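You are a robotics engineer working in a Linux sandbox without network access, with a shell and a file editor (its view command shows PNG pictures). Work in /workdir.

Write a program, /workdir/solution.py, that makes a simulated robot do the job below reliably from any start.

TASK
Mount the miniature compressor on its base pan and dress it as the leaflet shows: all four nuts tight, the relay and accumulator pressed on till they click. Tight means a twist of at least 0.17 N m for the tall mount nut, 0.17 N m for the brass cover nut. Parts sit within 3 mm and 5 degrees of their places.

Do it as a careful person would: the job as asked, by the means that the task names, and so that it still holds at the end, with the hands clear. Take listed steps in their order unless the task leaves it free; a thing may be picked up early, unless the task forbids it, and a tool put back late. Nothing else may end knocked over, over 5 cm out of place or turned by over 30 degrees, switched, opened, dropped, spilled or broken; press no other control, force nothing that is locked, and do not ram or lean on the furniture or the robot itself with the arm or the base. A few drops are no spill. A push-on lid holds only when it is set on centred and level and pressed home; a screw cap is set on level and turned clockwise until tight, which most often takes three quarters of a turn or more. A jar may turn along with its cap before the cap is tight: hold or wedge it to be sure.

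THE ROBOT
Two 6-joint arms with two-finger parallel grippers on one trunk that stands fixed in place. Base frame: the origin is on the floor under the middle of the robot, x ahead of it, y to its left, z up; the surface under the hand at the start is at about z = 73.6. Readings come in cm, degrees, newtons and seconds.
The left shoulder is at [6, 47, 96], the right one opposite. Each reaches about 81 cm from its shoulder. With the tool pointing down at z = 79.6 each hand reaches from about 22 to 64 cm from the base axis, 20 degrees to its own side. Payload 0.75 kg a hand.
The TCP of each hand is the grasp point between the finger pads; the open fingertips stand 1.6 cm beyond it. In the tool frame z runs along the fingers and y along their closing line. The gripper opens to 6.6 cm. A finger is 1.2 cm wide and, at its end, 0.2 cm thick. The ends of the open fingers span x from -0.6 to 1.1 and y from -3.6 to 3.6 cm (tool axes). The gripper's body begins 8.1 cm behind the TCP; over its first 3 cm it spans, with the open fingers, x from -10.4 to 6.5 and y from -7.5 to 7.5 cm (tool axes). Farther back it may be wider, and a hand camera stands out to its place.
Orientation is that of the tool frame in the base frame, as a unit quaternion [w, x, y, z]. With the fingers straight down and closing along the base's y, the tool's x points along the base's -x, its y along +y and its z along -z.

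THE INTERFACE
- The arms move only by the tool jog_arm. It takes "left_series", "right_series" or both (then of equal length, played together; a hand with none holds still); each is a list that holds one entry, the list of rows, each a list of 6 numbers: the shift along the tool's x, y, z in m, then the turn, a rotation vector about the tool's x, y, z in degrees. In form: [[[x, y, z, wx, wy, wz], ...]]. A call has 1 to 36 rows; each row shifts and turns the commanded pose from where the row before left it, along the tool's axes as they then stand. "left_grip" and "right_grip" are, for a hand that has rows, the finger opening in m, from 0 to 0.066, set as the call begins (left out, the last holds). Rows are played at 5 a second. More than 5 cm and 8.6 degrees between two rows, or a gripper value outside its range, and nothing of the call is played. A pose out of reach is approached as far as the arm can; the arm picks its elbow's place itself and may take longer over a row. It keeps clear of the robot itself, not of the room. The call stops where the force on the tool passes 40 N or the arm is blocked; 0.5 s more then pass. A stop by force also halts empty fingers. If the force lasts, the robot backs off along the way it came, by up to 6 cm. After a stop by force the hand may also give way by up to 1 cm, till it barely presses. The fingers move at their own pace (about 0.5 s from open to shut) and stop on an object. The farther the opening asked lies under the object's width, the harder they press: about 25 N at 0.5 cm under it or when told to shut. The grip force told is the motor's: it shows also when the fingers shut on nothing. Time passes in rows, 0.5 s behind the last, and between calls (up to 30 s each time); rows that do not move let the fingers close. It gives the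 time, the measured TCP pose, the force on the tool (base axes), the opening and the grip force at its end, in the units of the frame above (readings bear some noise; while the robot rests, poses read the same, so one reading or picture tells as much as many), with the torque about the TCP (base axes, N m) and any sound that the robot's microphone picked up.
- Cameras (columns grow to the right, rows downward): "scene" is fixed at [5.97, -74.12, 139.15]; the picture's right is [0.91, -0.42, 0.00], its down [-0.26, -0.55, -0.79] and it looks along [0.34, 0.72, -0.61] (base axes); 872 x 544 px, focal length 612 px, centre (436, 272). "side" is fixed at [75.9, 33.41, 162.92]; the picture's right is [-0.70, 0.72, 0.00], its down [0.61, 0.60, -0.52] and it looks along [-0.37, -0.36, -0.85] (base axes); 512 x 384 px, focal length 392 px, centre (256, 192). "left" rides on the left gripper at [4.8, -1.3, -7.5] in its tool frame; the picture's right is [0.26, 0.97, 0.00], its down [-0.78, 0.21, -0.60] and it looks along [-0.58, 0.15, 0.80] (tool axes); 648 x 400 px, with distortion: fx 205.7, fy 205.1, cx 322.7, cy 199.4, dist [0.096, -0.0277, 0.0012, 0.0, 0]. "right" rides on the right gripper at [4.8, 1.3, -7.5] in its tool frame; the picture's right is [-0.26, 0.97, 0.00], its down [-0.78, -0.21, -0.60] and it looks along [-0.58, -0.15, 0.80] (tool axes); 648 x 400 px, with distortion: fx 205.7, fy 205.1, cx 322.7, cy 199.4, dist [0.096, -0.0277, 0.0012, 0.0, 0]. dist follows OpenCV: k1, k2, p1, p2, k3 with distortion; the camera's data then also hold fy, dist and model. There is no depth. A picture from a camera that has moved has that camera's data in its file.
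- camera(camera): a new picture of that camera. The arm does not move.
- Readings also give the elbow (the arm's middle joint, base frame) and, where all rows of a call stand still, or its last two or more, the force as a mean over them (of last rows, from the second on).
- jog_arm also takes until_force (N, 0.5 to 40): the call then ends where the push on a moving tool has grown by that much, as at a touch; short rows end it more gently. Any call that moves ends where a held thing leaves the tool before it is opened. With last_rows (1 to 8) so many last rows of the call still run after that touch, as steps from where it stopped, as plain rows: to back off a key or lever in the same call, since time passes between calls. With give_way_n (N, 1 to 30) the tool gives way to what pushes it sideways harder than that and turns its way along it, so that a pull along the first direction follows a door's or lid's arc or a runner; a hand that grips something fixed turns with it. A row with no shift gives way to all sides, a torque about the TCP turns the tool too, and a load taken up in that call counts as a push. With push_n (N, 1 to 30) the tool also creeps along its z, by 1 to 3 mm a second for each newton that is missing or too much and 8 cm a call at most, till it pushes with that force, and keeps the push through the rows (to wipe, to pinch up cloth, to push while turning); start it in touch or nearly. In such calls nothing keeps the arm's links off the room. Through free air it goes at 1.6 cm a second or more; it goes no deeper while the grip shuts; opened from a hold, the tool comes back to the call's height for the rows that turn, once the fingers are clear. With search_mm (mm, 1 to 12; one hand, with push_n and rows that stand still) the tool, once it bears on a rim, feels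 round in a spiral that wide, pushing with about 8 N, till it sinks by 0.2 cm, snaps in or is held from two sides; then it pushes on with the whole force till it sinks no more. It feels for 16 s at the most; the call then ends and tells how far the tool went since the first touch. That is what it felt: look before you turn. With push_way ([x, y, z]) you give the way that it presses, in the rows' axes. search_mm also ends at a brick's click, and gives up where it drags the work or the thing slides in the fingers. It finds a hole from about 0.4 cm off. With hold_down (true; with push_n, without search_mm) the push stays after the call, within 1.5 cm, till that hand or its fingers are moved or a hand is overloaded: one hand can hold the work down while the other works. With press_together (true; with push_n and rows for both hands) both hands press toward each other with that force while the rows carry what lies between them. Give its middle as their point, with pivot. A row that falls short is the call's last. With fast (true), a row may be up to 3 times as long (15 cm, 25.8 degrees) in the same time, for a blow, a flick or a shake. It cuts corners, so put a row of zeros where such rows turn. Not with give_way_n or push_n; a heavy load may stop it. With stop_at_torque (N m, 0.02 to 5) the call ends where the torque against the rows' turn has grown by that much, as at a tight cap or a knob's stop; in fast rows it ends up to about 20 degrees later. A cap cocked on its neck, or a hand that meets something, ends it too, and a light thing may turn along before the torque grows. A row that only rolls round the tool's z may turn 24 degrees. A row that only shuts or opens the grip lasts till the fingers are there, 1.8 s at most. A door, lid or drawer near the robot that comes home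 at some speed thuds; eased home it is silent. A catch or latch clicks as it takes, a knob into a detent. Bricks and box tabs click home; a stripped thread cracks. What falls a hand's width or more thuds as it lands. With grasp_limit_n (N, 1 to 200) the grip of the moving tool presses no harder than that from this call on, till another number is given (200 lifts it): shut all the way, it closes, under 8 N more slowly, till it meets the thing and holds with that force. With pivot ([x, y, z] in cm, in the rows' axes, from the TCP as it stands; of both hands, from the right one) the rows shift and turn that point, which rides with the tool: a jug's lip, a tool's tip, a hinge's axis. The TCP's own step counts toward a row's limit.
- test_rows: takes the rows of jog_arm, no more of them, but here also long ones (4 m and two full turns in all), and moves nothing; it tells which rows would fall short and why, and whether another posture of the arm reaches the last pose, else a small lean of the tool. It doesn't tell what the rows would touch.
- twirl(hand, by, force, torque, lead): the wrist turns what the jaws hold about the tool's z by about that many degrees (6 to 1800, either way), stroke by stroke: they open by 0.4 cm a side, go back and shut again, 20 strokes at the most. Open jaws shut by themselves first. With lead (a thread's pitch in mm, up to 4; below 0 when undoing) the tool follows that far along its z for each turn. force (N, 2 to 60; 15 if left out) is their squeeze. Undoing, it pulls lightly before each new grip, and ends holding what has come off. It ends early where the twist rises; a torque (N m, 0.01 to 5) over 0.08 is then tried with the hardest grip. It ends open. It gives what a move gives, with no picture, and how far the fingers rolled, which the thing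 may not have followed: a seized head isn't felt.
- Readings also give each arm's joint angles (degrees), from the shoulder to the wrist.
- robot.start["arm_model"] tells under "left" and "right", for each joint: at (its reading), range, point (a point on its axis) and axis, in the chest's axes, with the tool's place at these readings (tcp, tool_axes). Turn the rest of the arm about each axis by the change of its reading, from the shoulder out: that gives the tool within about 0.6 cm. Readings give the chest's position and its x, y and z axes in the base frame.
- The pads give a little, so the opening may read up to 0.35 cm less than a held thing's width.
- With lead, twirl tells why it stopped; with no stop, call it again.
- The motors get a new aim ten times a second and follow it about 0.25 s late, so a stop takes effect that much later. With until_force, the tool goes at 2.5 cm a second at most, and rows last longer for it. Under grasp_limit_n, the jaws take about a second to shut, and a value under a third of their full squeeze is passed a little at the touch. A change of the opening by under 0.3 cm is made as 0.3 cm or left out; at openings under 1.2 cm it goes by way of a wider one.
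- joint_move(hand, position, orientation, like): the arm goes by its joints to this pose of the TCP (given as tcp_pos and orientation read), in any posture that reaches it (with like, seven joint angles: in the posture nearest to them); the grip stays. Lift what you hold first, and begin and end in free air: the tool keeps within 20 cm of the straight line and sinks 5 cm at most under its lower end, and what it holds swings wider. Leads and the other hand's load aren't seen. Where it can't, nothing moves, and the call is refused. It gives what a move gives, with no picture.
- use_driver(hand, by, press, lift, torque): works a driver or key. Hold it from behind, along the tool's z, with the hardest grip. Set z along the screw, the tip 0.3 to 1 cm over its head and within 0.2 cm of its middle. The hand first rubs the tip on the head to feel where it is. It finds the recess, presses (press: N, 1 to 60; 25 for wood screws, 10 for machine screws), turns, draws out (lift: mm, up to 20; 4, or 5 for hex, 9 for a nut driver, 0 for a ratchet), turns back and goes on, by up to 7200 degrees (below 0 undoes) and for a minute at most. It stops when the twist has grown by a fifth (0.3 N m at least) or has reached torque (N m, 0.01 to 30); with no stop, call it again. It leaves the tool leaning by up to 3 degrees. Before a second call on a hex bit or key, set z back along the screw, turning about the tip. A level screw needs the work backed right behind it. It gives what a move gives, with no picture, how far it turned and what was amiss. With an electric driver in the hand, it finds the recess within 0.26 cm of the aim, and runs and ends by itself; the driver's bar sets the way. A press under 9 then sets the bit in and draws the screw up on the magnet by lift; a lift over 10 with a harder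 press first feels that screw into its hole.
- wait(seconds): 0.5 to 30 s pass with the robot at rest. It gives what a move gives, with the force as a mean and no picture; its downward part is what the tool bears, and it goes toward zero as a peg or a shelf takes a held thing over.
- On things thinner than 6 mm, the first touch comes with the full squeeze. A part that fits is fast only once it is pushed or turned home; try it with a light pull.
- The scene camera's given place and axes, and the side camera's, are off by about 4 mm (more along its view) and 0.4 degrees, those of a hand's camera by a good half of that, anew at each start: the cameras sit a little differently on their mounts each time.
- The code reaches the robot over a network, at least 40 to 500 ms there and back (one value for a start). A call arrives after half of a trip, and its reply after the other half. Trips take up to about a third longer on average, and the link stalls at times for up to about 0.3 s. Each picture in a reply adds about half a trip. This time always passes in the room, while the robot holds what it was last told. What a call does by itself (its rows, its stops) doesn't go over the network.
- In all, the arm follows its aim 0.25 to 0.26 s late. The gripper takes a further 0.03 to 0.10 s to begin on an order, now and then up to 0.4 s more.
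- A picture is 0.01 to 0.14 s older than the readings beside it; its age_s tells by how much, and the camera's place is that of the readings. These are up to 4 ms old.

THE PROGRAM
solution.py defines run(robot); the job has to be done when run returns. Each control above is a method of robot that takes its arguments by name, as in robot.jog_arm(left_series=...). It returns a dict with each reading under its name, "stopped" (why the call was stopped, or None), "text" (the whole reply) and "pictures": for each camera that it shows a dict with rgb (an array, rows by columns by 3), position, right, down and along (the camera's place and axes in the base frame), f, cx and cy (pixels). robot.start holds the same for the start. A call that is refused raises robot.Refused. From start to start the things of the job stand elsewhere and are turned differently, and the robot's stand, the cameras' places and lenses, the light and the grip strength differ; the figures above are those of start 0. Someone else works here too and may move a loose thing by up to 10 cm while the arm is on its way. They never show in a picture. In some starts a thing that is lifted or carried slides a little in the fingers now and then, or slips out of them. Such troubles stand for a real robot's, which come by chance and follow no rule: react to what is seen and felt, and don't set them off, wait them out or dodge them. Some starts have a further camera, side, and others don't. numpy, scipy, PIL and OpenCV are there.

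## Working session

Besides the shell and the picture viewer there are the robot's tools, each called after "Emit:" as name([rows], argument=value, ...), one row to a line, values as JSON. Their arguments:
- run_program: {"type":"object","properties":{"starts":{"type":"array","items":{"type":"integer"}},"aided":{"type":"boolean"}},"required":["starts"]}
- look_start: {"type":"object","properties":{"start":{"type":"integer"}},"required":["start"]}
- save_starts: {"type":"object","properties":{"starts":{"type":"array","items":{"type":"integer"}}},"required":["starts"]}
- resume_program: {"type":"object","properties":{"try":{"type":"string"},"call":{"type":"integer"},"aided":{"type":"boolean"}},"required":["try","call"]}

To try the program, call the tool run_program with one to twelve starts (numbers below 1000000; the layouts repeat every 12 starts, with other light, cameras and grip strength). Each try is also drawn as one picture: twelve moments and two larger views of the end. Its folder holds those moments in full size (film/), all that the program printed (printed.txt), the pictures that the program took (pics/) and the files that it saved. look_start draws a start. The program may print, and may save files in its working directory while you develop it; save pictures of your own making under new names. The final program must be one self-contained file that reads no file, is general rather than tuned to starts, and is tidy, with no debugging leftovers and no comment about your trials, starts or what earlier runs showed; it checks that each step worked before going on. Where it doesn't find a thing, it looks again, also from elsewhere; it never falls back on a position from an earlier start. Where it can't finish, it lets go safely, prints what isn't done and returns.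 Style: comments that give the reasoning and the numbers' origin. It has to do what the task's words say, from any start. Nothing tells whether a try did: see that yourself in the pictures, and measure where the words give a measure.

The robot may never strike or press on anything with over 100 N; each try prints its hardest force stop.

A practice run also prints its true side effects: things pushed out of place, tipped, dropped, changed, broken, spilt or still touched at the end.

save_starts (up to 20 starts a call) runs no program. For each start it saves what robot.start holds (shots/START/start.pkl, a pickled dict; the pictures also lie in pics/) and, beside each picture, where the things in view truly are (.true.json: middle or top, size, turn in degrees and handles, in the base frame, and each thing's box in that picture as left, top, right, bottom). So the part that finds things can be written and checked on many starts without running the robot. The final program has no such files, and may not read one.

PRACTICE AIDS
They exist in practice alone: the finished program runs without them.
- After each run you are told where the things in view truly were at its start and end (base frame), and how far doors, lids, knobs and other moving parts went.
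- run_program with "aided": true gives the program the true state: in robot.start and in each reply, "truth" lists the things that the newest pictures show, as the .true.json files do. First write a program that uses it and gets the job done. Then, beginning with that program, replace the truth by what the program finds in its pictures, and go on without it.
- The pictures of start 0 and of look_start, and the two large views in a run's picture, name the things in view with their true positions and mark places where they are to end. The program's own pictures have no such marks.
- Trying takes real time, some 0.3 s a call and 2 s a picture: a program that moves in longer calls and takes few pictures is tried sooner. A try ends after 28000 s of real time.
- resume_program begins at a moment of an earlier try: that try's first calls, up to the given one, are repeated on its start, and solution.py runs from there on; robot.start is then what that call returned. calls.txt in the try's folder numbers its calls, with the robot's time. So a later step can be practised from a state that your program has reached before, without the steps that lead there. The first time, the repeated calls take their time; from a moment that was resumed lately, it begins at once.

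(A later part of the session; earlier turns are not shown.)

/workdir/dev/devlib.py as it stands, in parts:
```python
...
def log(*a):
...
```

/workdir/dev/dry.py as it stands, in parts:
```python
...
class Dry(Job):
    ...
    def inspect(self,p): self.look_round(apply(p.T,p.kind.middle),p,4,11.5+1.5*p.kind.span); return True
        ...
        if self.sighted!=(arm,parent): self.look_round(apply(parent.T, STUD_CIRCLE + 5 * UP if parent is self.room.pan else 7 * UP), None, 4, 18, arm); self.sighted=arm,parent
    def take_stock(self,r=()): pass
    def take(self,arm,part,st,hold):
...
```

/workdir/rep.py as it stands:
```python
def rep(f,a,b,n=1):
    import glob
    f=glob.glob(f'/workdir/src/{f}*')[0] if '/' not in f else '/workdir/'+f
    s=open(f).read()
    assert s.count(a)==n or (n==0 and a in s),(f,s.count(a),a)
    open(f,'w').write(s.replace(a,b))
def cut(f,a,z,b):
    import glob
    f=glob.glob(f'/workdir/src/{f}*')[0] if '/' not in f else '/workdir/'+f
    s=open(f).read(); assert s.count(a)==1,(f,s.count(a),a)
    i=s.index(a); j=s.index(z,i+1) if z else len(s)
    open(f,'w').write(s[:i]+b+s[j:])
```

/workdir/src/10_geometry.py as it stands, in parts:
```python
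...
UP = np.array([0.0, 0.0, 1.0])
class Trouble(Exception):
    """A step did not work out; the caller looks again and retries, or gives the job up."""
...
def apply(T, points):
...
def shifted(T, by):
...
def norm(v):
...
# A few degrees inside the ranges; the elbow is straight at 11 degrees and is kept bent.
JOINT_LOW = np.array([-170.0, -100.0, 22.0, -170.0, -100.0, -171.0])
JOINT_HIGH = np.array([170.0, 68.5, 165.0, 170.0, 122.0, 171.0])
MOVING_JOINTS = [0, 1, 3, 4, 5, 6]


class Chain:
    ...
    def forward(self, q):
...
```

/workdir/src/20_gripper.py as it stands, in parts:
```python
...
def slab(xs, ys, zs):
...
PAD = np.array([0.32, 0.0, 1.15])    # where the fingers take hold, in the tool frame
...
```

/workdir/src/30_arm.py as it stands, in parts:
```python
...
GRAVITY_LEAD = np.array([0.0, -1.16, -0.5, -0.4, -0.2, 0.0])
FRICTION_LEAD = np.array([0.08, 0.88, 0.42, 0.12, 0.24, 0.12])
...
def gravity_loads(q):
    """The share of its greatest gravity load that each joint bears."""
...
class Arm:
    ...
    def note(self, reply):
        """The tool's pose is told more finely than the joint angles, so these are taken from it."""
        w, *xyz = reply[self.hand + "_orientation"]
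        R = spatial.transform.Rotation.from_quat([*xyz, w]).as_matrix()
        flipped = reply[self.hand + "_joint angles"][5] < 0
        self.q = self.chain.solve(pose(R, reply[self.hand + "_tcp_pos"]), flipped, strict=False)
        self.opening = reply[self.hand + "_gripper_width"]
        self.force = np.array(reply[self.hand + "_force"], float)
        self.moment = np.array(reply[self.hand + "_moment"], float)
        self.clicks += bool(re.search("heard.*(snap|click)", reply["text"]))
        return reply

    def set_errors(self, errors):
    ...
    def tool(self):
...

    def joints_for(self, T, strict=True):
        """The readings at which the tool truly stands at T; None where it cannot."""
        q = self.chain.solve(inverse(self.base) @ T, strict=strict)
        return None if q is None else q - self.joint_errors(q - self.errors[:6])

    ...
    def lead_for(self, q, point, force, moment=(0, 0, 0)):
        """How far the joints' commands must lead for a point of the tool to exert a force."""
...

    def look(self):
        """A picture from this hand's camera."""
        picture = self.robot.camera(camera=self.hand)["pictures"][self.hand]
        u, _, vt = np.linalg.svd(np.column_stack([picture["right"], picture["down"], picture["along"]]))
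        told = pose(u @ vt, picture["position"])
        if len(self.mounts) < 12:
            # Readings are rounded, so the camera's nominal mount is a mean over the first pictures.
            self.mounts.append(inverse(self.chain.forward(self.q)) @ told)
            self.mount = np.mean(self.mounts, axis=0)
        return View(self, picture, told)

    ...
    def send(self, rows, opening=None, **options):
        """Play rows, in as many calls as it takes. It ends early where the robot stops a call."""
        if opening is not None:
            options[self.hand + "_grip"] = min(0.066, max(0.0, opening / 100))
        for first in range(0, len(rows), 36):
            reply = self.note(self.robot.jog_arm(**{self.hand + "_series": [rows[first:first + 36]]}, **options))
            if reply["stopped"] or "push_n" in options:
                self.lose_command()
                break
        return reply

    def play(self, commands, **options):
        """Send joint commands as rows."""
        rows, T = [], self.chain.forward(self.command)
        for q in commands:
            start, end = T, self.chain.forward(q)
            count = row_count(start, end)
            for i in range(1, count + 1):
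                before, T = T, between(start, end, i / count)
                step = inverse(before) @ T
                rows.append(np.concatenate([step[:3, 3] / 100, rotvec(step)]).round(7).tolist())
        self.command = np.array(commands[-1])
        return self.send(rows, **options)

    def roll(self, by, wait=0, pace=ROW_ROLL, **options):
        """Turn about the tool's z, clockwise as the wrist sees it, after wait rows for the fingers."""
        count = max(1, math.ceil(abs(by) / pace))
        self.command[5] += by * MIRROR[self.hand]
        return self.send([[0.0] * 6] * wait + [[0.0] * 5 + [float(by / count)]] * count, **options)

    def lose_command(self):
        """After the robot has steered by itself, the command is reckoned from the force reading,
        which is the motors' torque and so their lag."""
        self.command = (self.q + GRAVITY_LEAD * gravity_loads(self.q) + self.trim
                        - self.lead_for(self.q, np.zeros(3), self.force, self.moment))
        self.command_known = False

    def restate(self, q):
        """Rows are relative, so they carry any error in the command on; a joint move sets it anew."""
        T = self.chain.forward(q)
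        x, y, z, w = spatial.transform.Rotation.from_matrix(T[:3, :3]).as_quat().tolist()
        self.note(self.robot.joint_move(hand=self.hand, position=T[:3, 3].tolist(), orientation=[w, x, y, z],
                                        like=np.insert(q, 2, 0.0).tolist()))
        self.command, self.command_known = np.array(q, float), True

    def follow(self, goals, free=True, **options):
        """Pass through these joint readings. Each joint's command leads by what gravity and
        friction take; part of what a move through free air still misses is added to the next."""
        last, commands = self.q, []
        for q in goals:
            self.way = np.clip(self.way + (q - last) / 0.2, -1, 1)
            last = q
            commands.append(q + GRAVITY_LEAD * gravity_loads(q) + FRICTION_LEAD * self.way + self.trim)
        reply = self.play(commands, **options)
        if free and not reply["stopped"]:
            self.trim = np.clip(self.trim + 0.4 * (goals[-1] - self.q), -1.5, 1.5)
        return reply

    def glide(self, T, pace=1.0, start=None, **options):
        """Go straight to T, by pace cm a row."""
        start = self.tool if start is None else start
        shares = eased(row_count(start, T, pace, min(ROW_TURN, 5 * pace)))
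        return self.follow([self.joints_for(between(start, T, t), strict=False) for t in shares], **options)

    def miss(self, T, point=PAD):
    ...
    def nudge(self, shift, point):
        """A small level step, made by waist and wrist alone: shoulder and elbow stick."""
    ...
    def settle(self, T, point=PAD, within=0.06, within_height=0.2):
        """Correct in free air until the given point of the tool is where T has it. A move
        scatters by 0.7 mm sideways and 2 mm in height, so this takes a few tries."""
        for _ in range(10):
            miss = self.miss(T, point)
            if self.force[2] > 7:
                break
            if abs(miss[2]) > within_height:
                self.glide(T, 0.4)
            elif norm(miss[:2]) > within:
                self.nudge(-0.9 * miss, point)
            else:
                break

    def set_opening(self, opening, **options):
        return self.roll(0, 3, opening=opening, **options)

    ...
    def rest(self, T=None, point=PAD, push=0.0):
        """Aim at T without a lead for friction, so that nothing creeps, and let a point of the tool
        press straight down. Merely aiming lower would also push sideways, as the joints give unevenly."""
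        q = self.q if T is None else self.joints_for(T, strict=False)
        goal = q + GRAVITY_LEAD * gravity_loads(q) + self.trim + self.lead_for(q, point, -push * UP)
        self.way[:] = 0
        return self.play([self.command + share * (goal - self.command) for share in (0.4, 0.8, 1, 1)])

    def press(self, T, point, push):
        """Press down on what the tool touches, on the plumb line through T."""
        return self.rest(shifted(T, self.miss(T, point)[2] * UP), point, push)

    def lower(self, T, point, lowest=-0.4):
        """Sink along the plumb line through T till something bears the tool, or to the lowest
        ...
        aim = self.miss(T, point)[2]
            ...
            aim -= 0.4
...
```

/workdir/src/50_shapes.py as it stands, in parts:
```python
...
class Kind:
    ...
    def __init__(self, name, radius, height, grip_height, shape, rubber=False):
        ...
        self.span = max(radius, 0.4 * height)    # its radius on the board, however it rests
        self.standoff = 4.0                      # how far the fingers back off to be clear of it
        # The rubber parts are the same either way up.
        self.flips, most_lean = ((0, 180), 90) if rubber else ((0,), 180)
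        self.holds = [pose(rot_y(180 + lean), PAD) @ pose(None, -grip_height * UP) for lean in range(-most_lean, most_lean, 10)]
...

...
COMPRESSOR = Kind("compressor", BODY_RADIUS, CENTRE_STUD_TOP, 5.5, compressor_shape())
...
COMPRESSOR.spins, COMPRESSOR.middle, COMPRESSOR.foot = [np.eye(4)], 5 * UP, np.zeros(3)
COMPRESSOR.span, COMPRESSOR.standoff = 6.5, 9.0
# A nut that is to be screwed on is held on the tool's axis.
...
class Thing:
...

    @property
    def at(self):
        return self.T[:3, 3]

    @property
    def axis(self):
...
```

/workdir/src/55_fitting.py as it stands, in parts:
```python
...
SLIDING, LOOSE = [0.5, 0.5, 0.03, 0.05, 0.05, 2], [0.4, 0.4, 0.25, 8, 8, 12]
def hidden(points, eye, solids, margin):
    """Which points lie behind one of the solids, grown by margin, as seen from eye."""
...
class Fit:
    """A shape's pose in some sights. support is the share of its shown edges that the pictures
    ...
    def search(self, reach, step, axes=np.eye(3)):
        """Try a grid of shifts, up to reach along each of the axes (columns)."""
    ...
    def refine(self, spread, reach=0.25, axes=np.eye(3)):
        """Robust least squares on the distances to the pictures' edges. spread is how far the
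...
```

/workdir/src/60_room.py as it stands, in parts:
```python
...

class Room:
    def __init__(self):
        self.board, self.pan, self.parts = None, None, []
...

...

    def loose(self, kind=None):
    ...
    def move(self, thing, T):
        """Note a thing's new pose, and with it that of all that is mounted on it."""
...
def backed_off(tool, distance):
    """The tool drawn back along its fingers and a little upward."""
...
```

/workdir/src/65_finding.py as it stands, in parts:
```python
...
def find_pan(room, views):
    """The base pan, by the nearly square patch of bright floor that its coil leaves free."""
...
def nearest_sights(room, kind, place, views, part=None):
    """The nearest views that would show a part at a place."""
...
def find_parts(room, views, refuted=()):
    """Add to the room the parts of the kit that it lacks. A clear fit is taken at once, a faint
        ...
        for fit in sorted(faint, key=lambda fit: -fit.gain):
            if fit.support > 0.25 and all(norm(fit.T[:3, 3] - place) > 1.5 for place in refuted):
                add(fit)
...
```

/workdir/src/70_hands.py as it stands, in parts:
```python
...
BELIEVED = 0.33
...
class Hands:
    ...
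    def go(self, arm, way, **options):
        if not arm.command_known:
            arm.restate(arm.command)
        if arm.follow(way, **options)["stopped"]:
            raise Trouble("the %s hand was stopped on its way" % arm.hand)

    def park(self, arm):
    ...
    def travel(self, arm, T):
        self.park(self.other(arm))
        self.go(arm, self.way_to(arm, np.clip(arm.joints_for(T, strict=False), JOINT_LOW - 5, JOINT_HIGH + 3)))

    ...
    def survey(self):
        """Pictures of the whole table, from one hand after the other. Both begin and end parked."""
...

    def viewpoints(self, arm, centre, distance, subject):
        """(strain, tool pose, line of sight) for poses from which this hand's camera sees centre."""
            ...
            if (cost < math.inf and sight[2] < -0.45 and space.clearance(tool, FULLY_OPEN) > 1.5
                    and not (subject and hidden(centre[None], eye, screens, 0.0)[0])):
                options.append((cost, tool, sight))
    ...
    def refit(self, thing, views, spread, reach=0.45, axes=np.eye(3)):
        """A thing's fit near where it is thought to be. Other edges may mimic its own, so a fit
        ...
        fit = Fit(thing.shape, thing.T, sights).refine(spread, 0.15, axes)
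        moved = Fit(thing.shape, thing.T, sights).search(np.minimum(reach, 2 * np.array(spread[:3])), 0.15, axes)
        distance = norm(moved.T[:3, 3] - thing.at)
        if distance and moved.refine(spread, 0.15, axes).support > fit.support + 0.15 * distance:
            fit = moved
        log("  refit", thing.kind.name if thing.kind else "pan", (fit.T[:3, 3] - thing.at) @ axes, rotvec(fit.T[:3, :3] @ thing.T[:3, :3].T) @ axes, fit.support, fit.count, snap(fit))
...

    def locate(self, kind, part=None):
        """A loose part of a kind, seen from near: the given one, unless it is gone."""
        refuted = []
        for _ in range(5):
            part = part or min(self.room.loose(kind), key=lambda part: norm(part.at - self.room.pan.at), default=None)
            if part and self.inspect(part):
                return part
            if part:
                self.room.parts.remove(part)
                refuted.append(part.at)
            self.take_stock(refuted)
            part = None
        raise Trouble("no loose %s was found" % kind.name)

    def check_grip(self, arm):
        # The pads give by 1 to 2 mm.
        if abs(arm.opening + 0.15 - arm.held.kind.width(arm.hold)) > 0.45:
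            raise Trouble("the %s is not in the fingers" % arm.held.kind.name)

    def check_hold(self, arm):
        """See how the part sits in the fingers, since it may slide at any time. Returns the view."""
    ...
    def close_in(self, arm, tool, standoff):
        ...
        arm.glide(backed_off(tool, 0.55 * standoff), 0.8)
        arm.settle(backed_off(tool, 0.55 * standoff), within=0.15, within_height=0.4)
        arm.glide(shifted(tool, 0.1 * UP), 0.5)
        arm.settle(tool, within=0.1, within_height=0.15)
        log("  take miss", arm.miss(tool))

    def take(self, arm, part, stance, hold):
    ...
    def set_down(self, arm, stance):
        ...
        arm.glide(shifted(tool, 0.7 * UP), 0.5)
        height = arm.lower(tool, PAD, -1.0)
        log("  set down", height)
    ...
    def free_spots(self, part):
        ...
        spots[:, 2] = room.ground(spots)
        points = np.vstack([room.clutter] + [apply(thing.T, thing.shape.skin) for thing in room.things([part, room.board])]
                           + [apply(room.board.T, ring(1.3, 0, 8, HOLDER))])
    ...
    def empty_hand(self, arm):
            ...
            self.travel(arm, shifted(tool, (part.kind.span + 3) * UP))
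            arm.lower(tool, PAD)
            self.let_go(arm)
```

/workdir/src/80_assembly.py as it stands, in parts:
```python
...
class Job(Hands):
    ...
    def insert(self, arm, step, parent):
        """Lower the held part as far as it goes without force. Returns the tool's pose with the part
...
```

View /workdir/v/a.png

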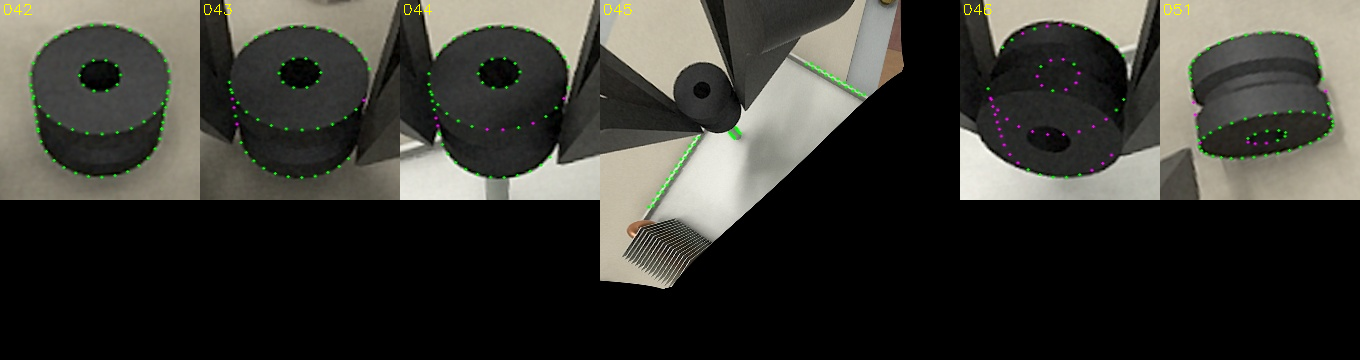

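```bash
cd /workdir && cp -r src src_026 && python3 - <<'E'
from rep import *
rep('10','-170.0, -100.0, -171.0]','-170.0, -100.0, -168.0]')
rep('10','170.0, 122.0, 171.0]','170.0, 122.0, 168.0]')
rep('10','MOVING_JOINTS = [0, 1, 3, 4, 5, 6]\n','')
# arm
rep('30','''        self.clicks += bool(re.search("heard.*(snap|click)", reply["text"]))
        return reply
''','''        self.clicks += bool(re.search("heard.*(snap|click)", reply["text"]))
        self.stopped = bool(reply["stopped"]) or "out of reach" in reply["text"]
''')
cut('30','''            reply = self.note(self.robot.jog_arm(''','    def play(','''            self.note(self.robot.jog_arm(**{self.hand + "_series": [rows[first:first + 36]]}, **options))
            if self.stopped or "push_n" in options:
                stopped = self.stopped
                self.regain_command()
                self.stopped = stopped
                break

''')
rep('30','        return self.send(rows, **options)','        self.send(rows, **options)')
rep('30','        return self.send([[0.0] * 6]','        self.send([[0.0] * 6]')
cut('30','    def lose_command(','    def follow(','''    def restate(self, q):
        """Rows are relative, so they carry any error in the command on; a joint move sets it anew."""
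        T = self.chain.forward(q)
        x, y, z, w = spatial.transform.Rotation.from_matrix(T[:3, :3]).as_quat().tolist()
        self.command = np.array(q, float)
        try:
            self.note(self.robot.joint_move(hand=self.hand, position=T[:3, 3].tolist(), orientation=[w, x, y, z],
                                            like=np.insert(q, 2, 0.0).tolist()))
            self.command_known = not self.stopped
        except self.robot.Refused:
            self.command_known = False

    def regain_command(self):
        """Stay put. The robot moves the command by itself at a stop, in a push, and where it leads far."""
        self.way[:] = 0
        self.restate(self.q + GRAVITY_LEAD * gravity_loads(self.q) + self.trim)

''')
rep('30','''        reply = self.play(commands, **options)
        if free and not reply["stopped"]:
            self.trim = np.clip(self.trim + 0.4 * (goals[-1] - self.q), -1.5, 1.5)
        return reply
''','''        self.play(commands, **options)
        if free and not self.stopped:
            self.trim = np.clip(self.trim + 0.4 * (goals[-1] - self.q), -1.2, 1.2)
            if not self.command_known or np.abs(goals[-1] - self.q + self.trim).max() > 1.5:
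                log("   WATCHDOG", goals[-1] - self.q, self.trim)
                command, self.trim = self.command - self.trim, np.zeros(6)
                self.restate(command)
''')
rep('30','        return self.follow([self.joints_for(between','        self.follow([self.joints_for(between')
rep('30','        return self.roll(0, 3,','        self.roll(0, 3,')
rep('30','        return self.play([self.command + share','        self.play([self.command + share')
rep('30','        return self.rest(shifted(T','        self.rest(shifted(T')
rep('30','''                self.nudge(-0.9 * miss, point)
            else:
                break
''','''                self.nudge(-0.9 * miss, point)
            else:
                break
        return norm(self.miss(T, point)) < 0.3 + within_height
''')
rep('30','''        scatters by 0.7 mm sideways and 2 mm in height, so this takes a few tries."""''','''        scatters by 0.7 mm sideways and 2 mm in height, so this takes a few tries. Returns
        whether it came near at least."""''')
rep('30','            if self.force[2] > 7:\n','            if self.borne() > 7:\n')
cut('30','    def lower(',None,'''    def borne(self):
        """The force with which something bears the tool. Friction alone reads as up to 4 N."""
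        return self.force[2] + (self.held.kind.weight if self.held else 0.0)

    def lower(self, T, point, lowest):
        """Sink along the plumb line through T till something bears the tool, or till it has passed
        the lowest height. Returns the height above T."""
        aim = self.miss(T, point)[2]
        while aim > lowest - 0.8 and self.miss(T, point)[2] > lowest and self.borne() < 5.5:
            step = min(0.4, self.miss(T, point)[2] - lowest + 0.15)
            self.follow([self.joints_for(shifted(T, (aim - share * step) * UP), strict=False) for share in (0.4, 0.75, 1)], free=False)
            aim -= step
            log("    lower", aim, self.miss(T, point), self.force)
        return self.miss(T, point)[2]
''')
rep('50','''        self.standoff = 4.0                      # how far the fingers back off to be clear of it
''','''        self.standoff = 4.0                      # how far the fingers back off to be clear of it
        self.weight = 0.0                        # N, as far as it shows in the force readings
''')
rep('50','COMPRESSOR.span, COMPRESSOR.standoff = 6.5, 9.0','COMPRESSOR.span, COMPRESSOR.standoff, COMPRESSOR.weight = 6.5, 9.0, 3.0')
# the beam
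rep('60','''class Room:
''','''# The front of the beam on which the arms stand, as test_rows shows it, with 1 cm to spare.
BEAM = np.array(slab([18.7], np.arange(-54, 54.1, 1.2), (75, 78, 81, 84.5)) + slab([16], np.arange(-54, 54.1, 2), [84.5]))


class Room:
''')
rep('60','np.vstack([room.clutter] + [apply(thing.T','np.vstack([BEAM, room.clutter] + [apply(thing.T')
rep('70','''        if not arm.command_known:
            arm.restate(arm.command)
        if arm.follow(way, **options)["stopped"]:
''','''        arm.follow(way, **options)
        if arm.stopped:
''')
rep('70','JOINT_LOW - 5, JOINT_HIGH + 3)))','JOINT_LOW - 4, JOINT_HIGH + 3)))')
rep('70','hidden(centre[None], eye, screens, 0.0)[0]','hidden((centre - subject.kind.radius * sight)[None], eye, screens, 0.0)[0]')
rep('70','''        arm.settle(backed_off(tool, 0.55 * standoff), within=0.15, within_height=0.4)
        arm.glide(shifted(tool, 0.1 * UP), 0.5)
        arm.settle(tool, within=0.1, within_height=0.15)
        log("  take miss", arm.miss(tool))
''','''        if arm.settle(backed_off(tool, 0.55 * standoff), within=0.2, within_height=0.4):
            arm.glide(shifted(tool, 0.1 * UP), 0.5)
            if arm.settle(tool, within=0.1, within_height=0.15):
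                log("  take miss", arm.miss(tool))
                return
        arm.glide(backed_off(tool, standoff), 0.8)
        raise Trouble("the %s hand does not get to its grip" % arm.hand)
''')
rep('70','height = arm.lower(tool, PAD, -1.0)','height = arm.lower(tool, PAD, 0.05 if arm.held.kind.rubber else -0.3)')
rep('70','            arm.lower(tool, PAD)\n','            arm.lower(tool, PAD, -0.4)\n')
E
grep -h "LEG compressor" -A60 runs/026_start7/log.txt | sed -e 's/[a-z]* joints allow[^]]*\]//' -e 's/  */ /g' | grep -A45 "take miss" | cut -c1-150 | head -50
```

```text
 take miss [-0.06 0.02 -0.09]
 # 218 jog_arm r 4 {'grasp_limit_n': 200, 'right_grip': 0.0} 500.80 [40.61, -39.28, 81.99] F [0.3, 0.2, 1.3] w 5.71 33.10 
 # 219 jog_arm r 7 502.90 [40.47, -39.25, 83.73] F [3.0, 1.3, -10.6] w 5.71 33.00 
 refit compressor [ 0.01 -0. 0.01] [-0.08 -0.35 -0.38] 0.54 256 snap25
 hold False [ 40.29 -39.61 77.26] 0.38 TRUE [40.2, -39.3, 82.7] y-96 t0
 # 221 jog_arm r 21 508.30 [49.16, -15.06, 89.54] F [-6.7, -4.8, -6.4] w 5.71 33.10 
 refit compressor [ 0.01 -0. 0. ] [ 0.03 0.01 -0.07] 0.52 256 snap26
 hold False [ 49.21 -15.35 83.1 ] 0.19 TRUE [48.9, -14.9, 88.5] y-104 t0
 refit pan [-0.01 -0. 0. ] [-0. 0. -0.04] 0.67 37 snap27
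 # 223 jog_arm r 5 510.50 [49.13, -15.07, 87.98] F [0.8, 0.2, -3.8] w 5.71 32.70 
 # 224 jog_arm r 1 511.40 [49.17, -15.02, 87.78] F [0.0, 0.6, -4.4] w 5.71 33.10 
 # 225 jog_arm r 3 512.80 [49.2, -15.07, 87.77] F [0.0, 1.2, -6.6] w 5.71 33.50 
 # 226 jog_arm r 3 514.10 [49.23, -15.16, 87.81] F [1.8, 0.6, -8.4] w 5.71 33.70 
 # 227 jog_arm r 3 515.70 [49.35, -15.13, 87.84] F [2.5, 1.8, -9.2] w 5.71 33.00 
 # 228 jog_arm r 1 516.60 [49.36, -15.17, 87.84] F [0.7, -0.4, -9.6] w 5.71 33.10 
 # 229 jog_arm r 1 517.60 [49.35, -15.15, 87.84] F [3.8, 2.7, -9.3] w 5.71 32.90 
 # 230 jog_arm r 1 518.60 [49.24, -15.03, 87.82] F [5.7, 5.1, -8.0] w 5.71 32.80 
 # 231 jog_arm r 3 519.90 [49.18, -15.06, 87.9] F [0.4, 1.4, -9.6] w 5.71 33.00 
 # 232 jog_arm r 1 520.90 [49.22, -15.03, 87.95] F [0.8, 0.5, -8.9] w 5.71 33.00 
 above [-0.04 0.04 2.87] TRUE [49.0, -14.9, 86.9] y-105 t0
 # 233 jog_arm r 3 522.20 [49.15, -14.99, 87.54] F [2.6, 1.3, -6.2] w 5.71 32.40 
 lower 2.47 [-0.13 0.12 2.46] [ 2.6 1.3 -6.2]
 # 234 jog_arm r 3 523.60 [49.28, -15.04, 87.36] F [0.2, -0.3, -4.8] w 5.71 33.00 
 lower 2.07 [0.04 0.08 2.28] [ 0.2 -0.3 -4.8]
 # 235 jog_arm r 3 524.90 [49.23, -15.11, 86.85] F [-1.5, -1.2, -5.3] w 5.71 32.60 
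 lower 1.67 [-0.03 -0. 1.77] [-1.5 -1.2 -5.3]
 # 236 jog_arm r 3 526.30 [49.24, -15.03, 86.36] F [-0.9, -0.4, -4.8] w 5.71 33.20 
 lower 1.27 [-0.02 0.08 1.28] [-0.9 -0.4 -4.8]
 # 237 jog_arm r 3 527.60 [49.23, -15.05, 85.99] F [0.7, 0.4, -4.1] w 5.71 32.60 
 lower 0.87 [-0.03 0.06 0.91] [ 0.7 0.4 -4.1]
 # 238 jog_arm r 3 529.00 [49.23, -15.03, 85.69] F [-0.2, -0.3, -5.1] w 5.71 32.90 
 lower 0.47 [-0.03 0.08 0.61] [-0.2 -0.3 -5.1]
 # 239 jog_arm r 3 530.30 [49.22, -15.05, 85.26] F [-1.0, 0.8, -4.0] w 5.71 33.20 
 lower 0.07 [-0.04 0.06 0.18] [-1. 0.8 -4. ]
 # 240 jog_arm r 3 531.70 [49.21, -15.04, 85.06] F [-1.9, -1.2, -3.3] w 5.71 32.80 
 lower -0.33 [-0.05 0.07 -0.02] [-1.9 -1.2 -3.3]
 # 241 jog_arm r 3 533.00 [49.26, -15.04, 85.03] F [-0.7, -0.9, 10.3] w 5.71 32.90 
 lower -0.73 [ 0.01 0.07 -0.05] [-0.7 -0.9 10.3]
 lowered [ 0.01 0.07 -0.05] [-0.7 -0.9 10.3] TRUE [49.0, -14.9, 84.0] y-105 t0
 # 242 jog_arm r 4 534.60 [49.24, -15.03, 85.05] F [-1.6, -1.9, -7.5] w 5.71 32.90 
 # 243 jog_arm r 4 {'right_grip': 0.066} 536.40 [49.36, -14.96, 85.22] F [0.5, -1.0, -2.2] w 6.61 0.10 
 # 244 jog_arm r 17 540.50 [49.44, -14.91, 94.9] F [1.0, 0.8, -3.6] w 6.61 0.10 
 refit compressor [0.02 0.01 0.01] [ 0.04 0.03 -0.46] 0.57 275 snap28
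MOUNTED compressor [ 49.32 -15.36 78.6 ] TRUE [49.0, -14.9, 84.0] y-105 t0
CHECKPOINT 6 245 cpu 50.55
 # 246 jog_arm r 21 545.90 [33.28, -51.77, 109.71] F [3.1, 0.4, 1.5] w 6.61 0.10 
```

```bash
cd /workdir && python3 - <<'E'
from rep import *
rep('50','6.5, 9.0, 3.0','6.5, 9.0, 6.0')
rep('30','''    def look(self):
''','''    def holding(self, q):
        """The command that holds the arm at the readings q, with what it carries."""
        command = q + GRAVITY_LEAD * gravity_loads(q) + self.trim
        return command + self.lead_for(q, PAD, self.weight * UP) if self.weight else command

    def look(self):
''')
rep('30','''    def joints_for(''','''    @property
    def weight(self):
        return self.held.kind.weight if self.held else 0.0

    def joints_for(''')
rep('30','self.restate(self.q + GRAVITY_LEAD * gravity_loads(self.q) + self.trim)','self.restate(self.holding(self.q))')
rep('30','q + GRAVITY_LEAD * gravity_loads(q) + FRICTION_LEAD * self.way + self.trim','self.holding(q) + FRICTION_LEAD * self.way')
rep('30','goal = q + GRAVITY_LEAD * gravity_loads(q) + self.trim + self.lead_for','goal = self.holding(q) + self.lead_for')
rep('30','self.force[2] + (self.held.kind.weight if self.held else 0.0)','self.force[2] + self.weight')

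# stock taking
cut('70','    def take_stock(','    def viewpoints(','''    def take_stock(self):
        """Look over the table again, and find anew whatever is no longer in its place. Returns the views."""
        room = self.room
        for arm in self.arms:
            self.park(arm)
        views = self.survey()
        fit = self.refit(room.pan, views, [1, 1, 0.05, 0.1, 0.1, 3], 1.5)
        room.move(room.pan, (fit if fit.support > BELIEVED else find_pan(room, views)).T)
        for part in room.loose():
            if Fit(part.shape, part.T, nearest_sights(room, part.kind, part.at, views, part)).refine(LOOSE).support < BELIEVED:
                room.parts.remove(part)
        find_parts(room, views)
        return views

''')
rep('70','''search(np.minimum(reach, 2 * np.array(spread[:3])), 0.15, axes)
        distance = norm(moved.T[:3, 3] - thing.at)
        if distance and moved.refine(spread, 0.15, axes).support > fit.support + 0.15 * distance:
''','''search(np.minimum(reach, 2 * np.array(spread[:3])), 0.15, axes)
        distance = norm(moved.T[:3, 3] - thing.at)
        if distance and moved.refine(spread, max(0.15, reach / 4), axes).support > fit.support + 0.07 * distance / reach:
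''')
cut('70','    def locate(','    def check_grip(','''    def locate(self, kind, part=None):
        """A loose part of a kind, seen from near: the given one, unless it is gone."""
        views, refuted = None, []
        for _ in range(8):
            part = part or min(self.room.loose(kind), key=lambda part: norm(part.at - self.room.pan.at), default=None)
            if part and self.inspect(part):
                return part
            if part:
                self.room.parts.remove(part)
            if not views:
                views = self.take_stock()
            elif part:
                refuted.append(part.at)
                find_parts(self.room, views, refuted)
            else:
                break
            part = None
        raise Trouble("no loose %s was found" % kind.name)

''')
rep('70','''            self.room.parts.remove(part)
            arm.held = None
''','''            self.room.parts.remove(part)
            arm.held = None
            self.take_stock()
''')
rep('65','if fit.support > 0.25 and all(','if fit.support > (0.15 if refuted else 0.25) and all(')
E
cd dev; cat dry.py; python3 dry.py 2 6 | cut -c1-200 | tail -60
```

```text
from tl import *
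import sys,traceback
class Dry(Job):
    def __init__(self,arms,R):
        self.arms,self.room,self.sighted=arms,R,None; self.legs=[]; self.looks=0
        for a in arms: a.q=PARK.copy(); a.held=None; a.opening=6.6
    def go(self,arm,way,**o): arm.q=way[-1]
    def look_round(self,centre,subject=None,count=3,distance=15.,arm=None):
        for a in self.arms: a.look=lambda:None; a.set_opening=lambda o,a=a:setattr(a,'opening',o)
        v=super().look_round(centre,subject,count,distance,arm); self.looks+=len(v)
        if len(v)<count: self.legs.append(f'FEW{len(v)}')
    def inspect(self,p): self.look_round(apply(p.T,p.kind.middle),p,4,11.5+1.5*p.kind.span); return True
    def sight(self,arm,parent):
        if self.sighted!=(arm,parent): self.look_round(apply(parent.T, STUD_CIRCLE + 5 * UP if parent is self.room.pan else 7 * UP), None, 4, 18, arm); self.sighted=arm,parent
    def take_stock(self,r=()): pass
    def take(self,arm,part,st,hold):
        c,tool=st.best_tool(arm,hold); arm.opening=opening_for(part.kind,hold); self.travel(arm,backed_off(tool,part.kind.standoff))
        arm.held,arm.hold=part,inverse(tool)@part.T; arm.q=arm.joints_for(shifted(tool,2*UP),False); arm.opening=part.kind.width(hold)
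        self.legs.append(f'{part.kind.name.split()[-1][:3] if part.kind is not BRASS_NUT else "bra"}:{arm.hand[0]}{angle(tool[:3,2],-UP):.0f}'+(f'({c:.0f})' if c>2.5 else ''))
    def set_down(self,arm,st):
        c,tool=st.best_tool(arm,arm.hold,10); self.travel(arm,shifted(tool,st.rise*UP)); p=arm.held; p.T=tool@arm.hold; arm.held=None
        arm.q=arm.joints_for(backed_off(tool,p.kind.standoff),False); self.legs[-1]+=f'>{angle(tool[:3,2],-UP):.0f}'+('L' if abs(p.T[2,2])<.5 else '')+(f'({c:.0f})' if c>2.5 else '')
    def draw_pan(self):
        cost,arm,tool,way=min(self.pan_grips(),key=lambda g:g[0]); self.legs.append(f'[DRAW {cost:.1f} {arm.hand[0]} {apply(inverse(self.room.pan.T)@tool,PAD).round()} {angle(tool[:3,2],-UP):.0f} {abs(tool[:3,1]@unit(way)):.1f} -> {apply(inverse(self.room.board.T),self.room.workplace[:3,3])[:2]}]'); self.room.pan.T=self.room.workplace
    def mount(self,step):
        room=self.room; parent = room.pan if step.on_pan else next(part for part in room.parts if part.kind is COMPRESSOR)
        arm=self.fetch(step,parent); p=arm.held; self.set_down(arm,self.goal(step,p,parent)); p.parent=parent; self.legs[-1]+='!'
env.LOG=open('/tmp/dry.txt','w')
for s in map(int,sys.argv[1:]):
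    arms,V,sp,R,T=case(s); R0=env._U(open(f'room{s}.pkl','rb')).load(); R.clutter=R0.clutter; t=time.process_time()
    for k,p,tilt in T:
        m=min((m for m in R0.parts if m.kind is k),key=lambda m:norm(m.at-p))
        if norm(m.at-p)>0.8 or abs(angle(m.axis,UP)-tilt)>8 or tilt==0 and k is not COMPRESSOR: m=Thing(k.shape,pose(R.board.T[:3,:3]@rot_z(77*s)@rot_y(tilt),p),k)
        m.parent=None; R.parts.append(m)
    for k,(n,*_) in KIT.items():
        for m in R0.parts:
            if m.kind is k and len(R.loose(k))<n and all(norm(m.at-o.at)>2 for o in R.parts): m.parent=None; R.parts.append(m)
    J=Dry(arms,R)
    try:
        J.bring_pan_near()
        for st in STEPS: J.mount(st)
    except Trouble as e: J.legs.append('TROUBLE '+str(e)+' '+'/'.join(f.name for f in traceback.extract_tb(e.__traceback__)))
    print(f'L{s} cpu {time.process_time()-t:.0f} legs {len(J.legs)} looks {J.looks}',' '.join(J.legs),flush=True)
L2 cpu 17 legs 23 looks 100 bra:r0>0 [DRAW 1.3 r [-9. -3.  2.] 0 0.9 -> [-8. -4.]] mou:r32>10! mou:l10>10 mou:r20>20! mou:l10>10 mou:r20>20! com:r10>10! bus:r30>30 bus:r0>0! bus:l30>30! bus:l0>0 bus:r
L6 cpu 20 legs 15 looks 76 rel:r0>0 [DRAW 0.2 r [-9.  3.  2.] 0 1.0 -> [-4.  3.]] mou:l20>20 mou:r20>20! mou:l1>20! mou:l8>30! com:r0>0! bus:l0>0 bus:r20>20! bus:l10>10! bus:l39>50(3) bus:r20>20! nut:
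```

```bash
cd /workdir && for s in 0 9; do ./lg 026_start$s 0 200 | grep '^pan\|^board\|DRAW\|PAN\|WORK\|drawn' | cut -c1-150; done; ./lg 026_start1 800 870 | grep 'DRAW\|PAN\|WORK\|drawn' | cut -c1-150; cd dev; python3 dry.py 2 6 | cut -c200-700; cat lay.py | head -20
```

```text
board 75.03 [44.42 -4.1 74.34] 2.05 [ 0.36 -0.07 57. ] 0.52 0.52 0.52
pan [3.9 1.52 0. ] 2.05 0.47 0.21 0.26 0.25
WORKPLACE [-3. -2. 0.] ['red bush', 'cover']
DRAW 0.79 right [-9.35 -3. 2.05] [-0.01 0. -1. ] [-6.77 -3.76 0.03]
 drawn [-0.28 -0.37 -0.04] [12.4 13.1 -3.8] 0.30
 drawn [-1.44 -1.62 -0.03] [13. 12.9 -4.1] 0.30
 drawn [-2.52 -2.29 -0.03] [14.7 9.7 -3.9] 0.30
 drawn [-3.99 -2.99 -0.01] [13.9 10.2 -3.3] 0.30
 drawn [-5.2 -3.55 -0. ] [13.9 9.2 -4.9] 0.30
 drawn [-6.53 -4.1 -0.02] [14.6 8. -4.3] 0.30
PAN [-2.74 -2.34 0.04] [-0.06 -0.09 0.01] 1.71
board 76.14 [43.08 2.27 75.45] 8.22 [ 0.33 0.1 57. ] 0.53 0.53 0.53
pan [ 3.9 1.45 -0.02] 8.12 0.49 0.22 0.29 0.25
WORKPLACE [-7. -4. 0.] ['brass nut', 'protector']
DRAW 1.02 right [-9.35 -3. 2.05] [-0.01 -0. -1. ] [-10. -6.97 0.08]
 drawn [-0.36 -0.44 0.12] [13.1 17. -3. ] 0.29
 drawn [-1.3 -1.71 0.06] [14.1 15.5 -3.3] 0.29
 drawn [-2.35 -2.58 0.07] [13.7 15.5 -2.7] 0.29
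 drawn [-3.66 -3.59 0.09] [13.7 13.7 -3.1] 0.29
 drawn [-4.89 -4.28 0.07] [15.1 12.8 -3.1] 0.28
 drawn [-6.27 -5.09 0.1 ] [14.3 11.5 -3.7] 0.29
 drawn [-7.37 -5.66 0.1 ] [14.9 10.3 -4.2] 0.29
 drawn [-8.7 -6.33 0.12] [14.8 11.4 -2.7] 0.29
 drawn [-9.88 -6.94 0.12] [15.1 10.8 -2.7] 0.30
PAN [-6.78 -3.96 0.07] [ 0.03 -0.09 -0.05] 1.45
 drawn [-0.9 0.83 -0.83] [ 19.7 -14.7 5.7] 0.76
 drawn [-2.13 1.98 -0.84] [ 18.2 -13. 1.9] 0.76
 drawn [-3.52 3.2 -0.81] [ 16.9 -11.3 0.4] 0.77
 drawn [-4.67 4.24 -0.8 ] [ 14.2 -11.2 -2.3] 0.77
 drawn [-5.8 5.22 -0.8 ] [14.6 -9.4 -4.6] 0.77
 drawn [-6.95 6.07 -0.75] [12.8 -7.9 -6.8] 0.78
 drawn [-8.31 7.05 -0.68] [12.6 -6.9 -9.3] 0.78
 drawn [-9.27 7.91 -0.64] [ 11.1 -5.8 -12.5] 0.78
 drawn [-10.41 8.92 -0.46] [ 10.4 -5.2 -13. ] 0.78
 drawn [-11.46 9.78 -0.25] [ 9.7 -6.6 -14.8] 0.78
 drawn [-12.65 10.67 -0.11] [ 8.9 -5.9 -15.4] 0.78
PAN [-10.38 14.88 0.07] [ 0.03 -0.08 -16.79] 0.87
r20>20! nut:l10>10 nut:r20>20 nut:r0>0! nut:l20>20 nut:r20>20 nut:r0>0! nut:l20>20 nut:r20>20 nut:r0>0! TROUBLE no way to bring the accumulator to its place <module>/mount/fetch/next_leg
:r30>30 nut:r0>0! TROUBLE no way to bring the tall nut to its place <module>/mount/fetch/next_leg
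import json,glob
exec(open('../src/10_geometry.py').read())
from plot import grid
def things(s):
    seen={}
    for f in sorted(glob.glob(f'../shots/{s}/pics/*.true.json')):
        for t in json.load(open(f))['things']: seen[(t['name'],tuple(t['centre'][:2]))]=t
    return seen
if __name__=='__main__':
  ims=[]
  for L in range(12):
    S=things(L)
    if L<8: S={**things(L+12),**S}
    S=list(S.values())
    b=[t for t in S if 'board' in t['name']]; p=[t for t in S if 'base pan' in t['name']]
    if b: B=pose(rot_z(b[0]['yaw']+90),b[0]['centre'])
    else: B=pose(rot_z(p[0]['yaw']+90),p[0]['centre'])@pose(None,[-4.06,-1.5,0])
    studs=np.array([[-1+7.2*math.cos(a),-1.5+7.2*math.sin(a),0] for a in np.radians([0,120,-120])])
    out=[]
    for h in HANDS:
```

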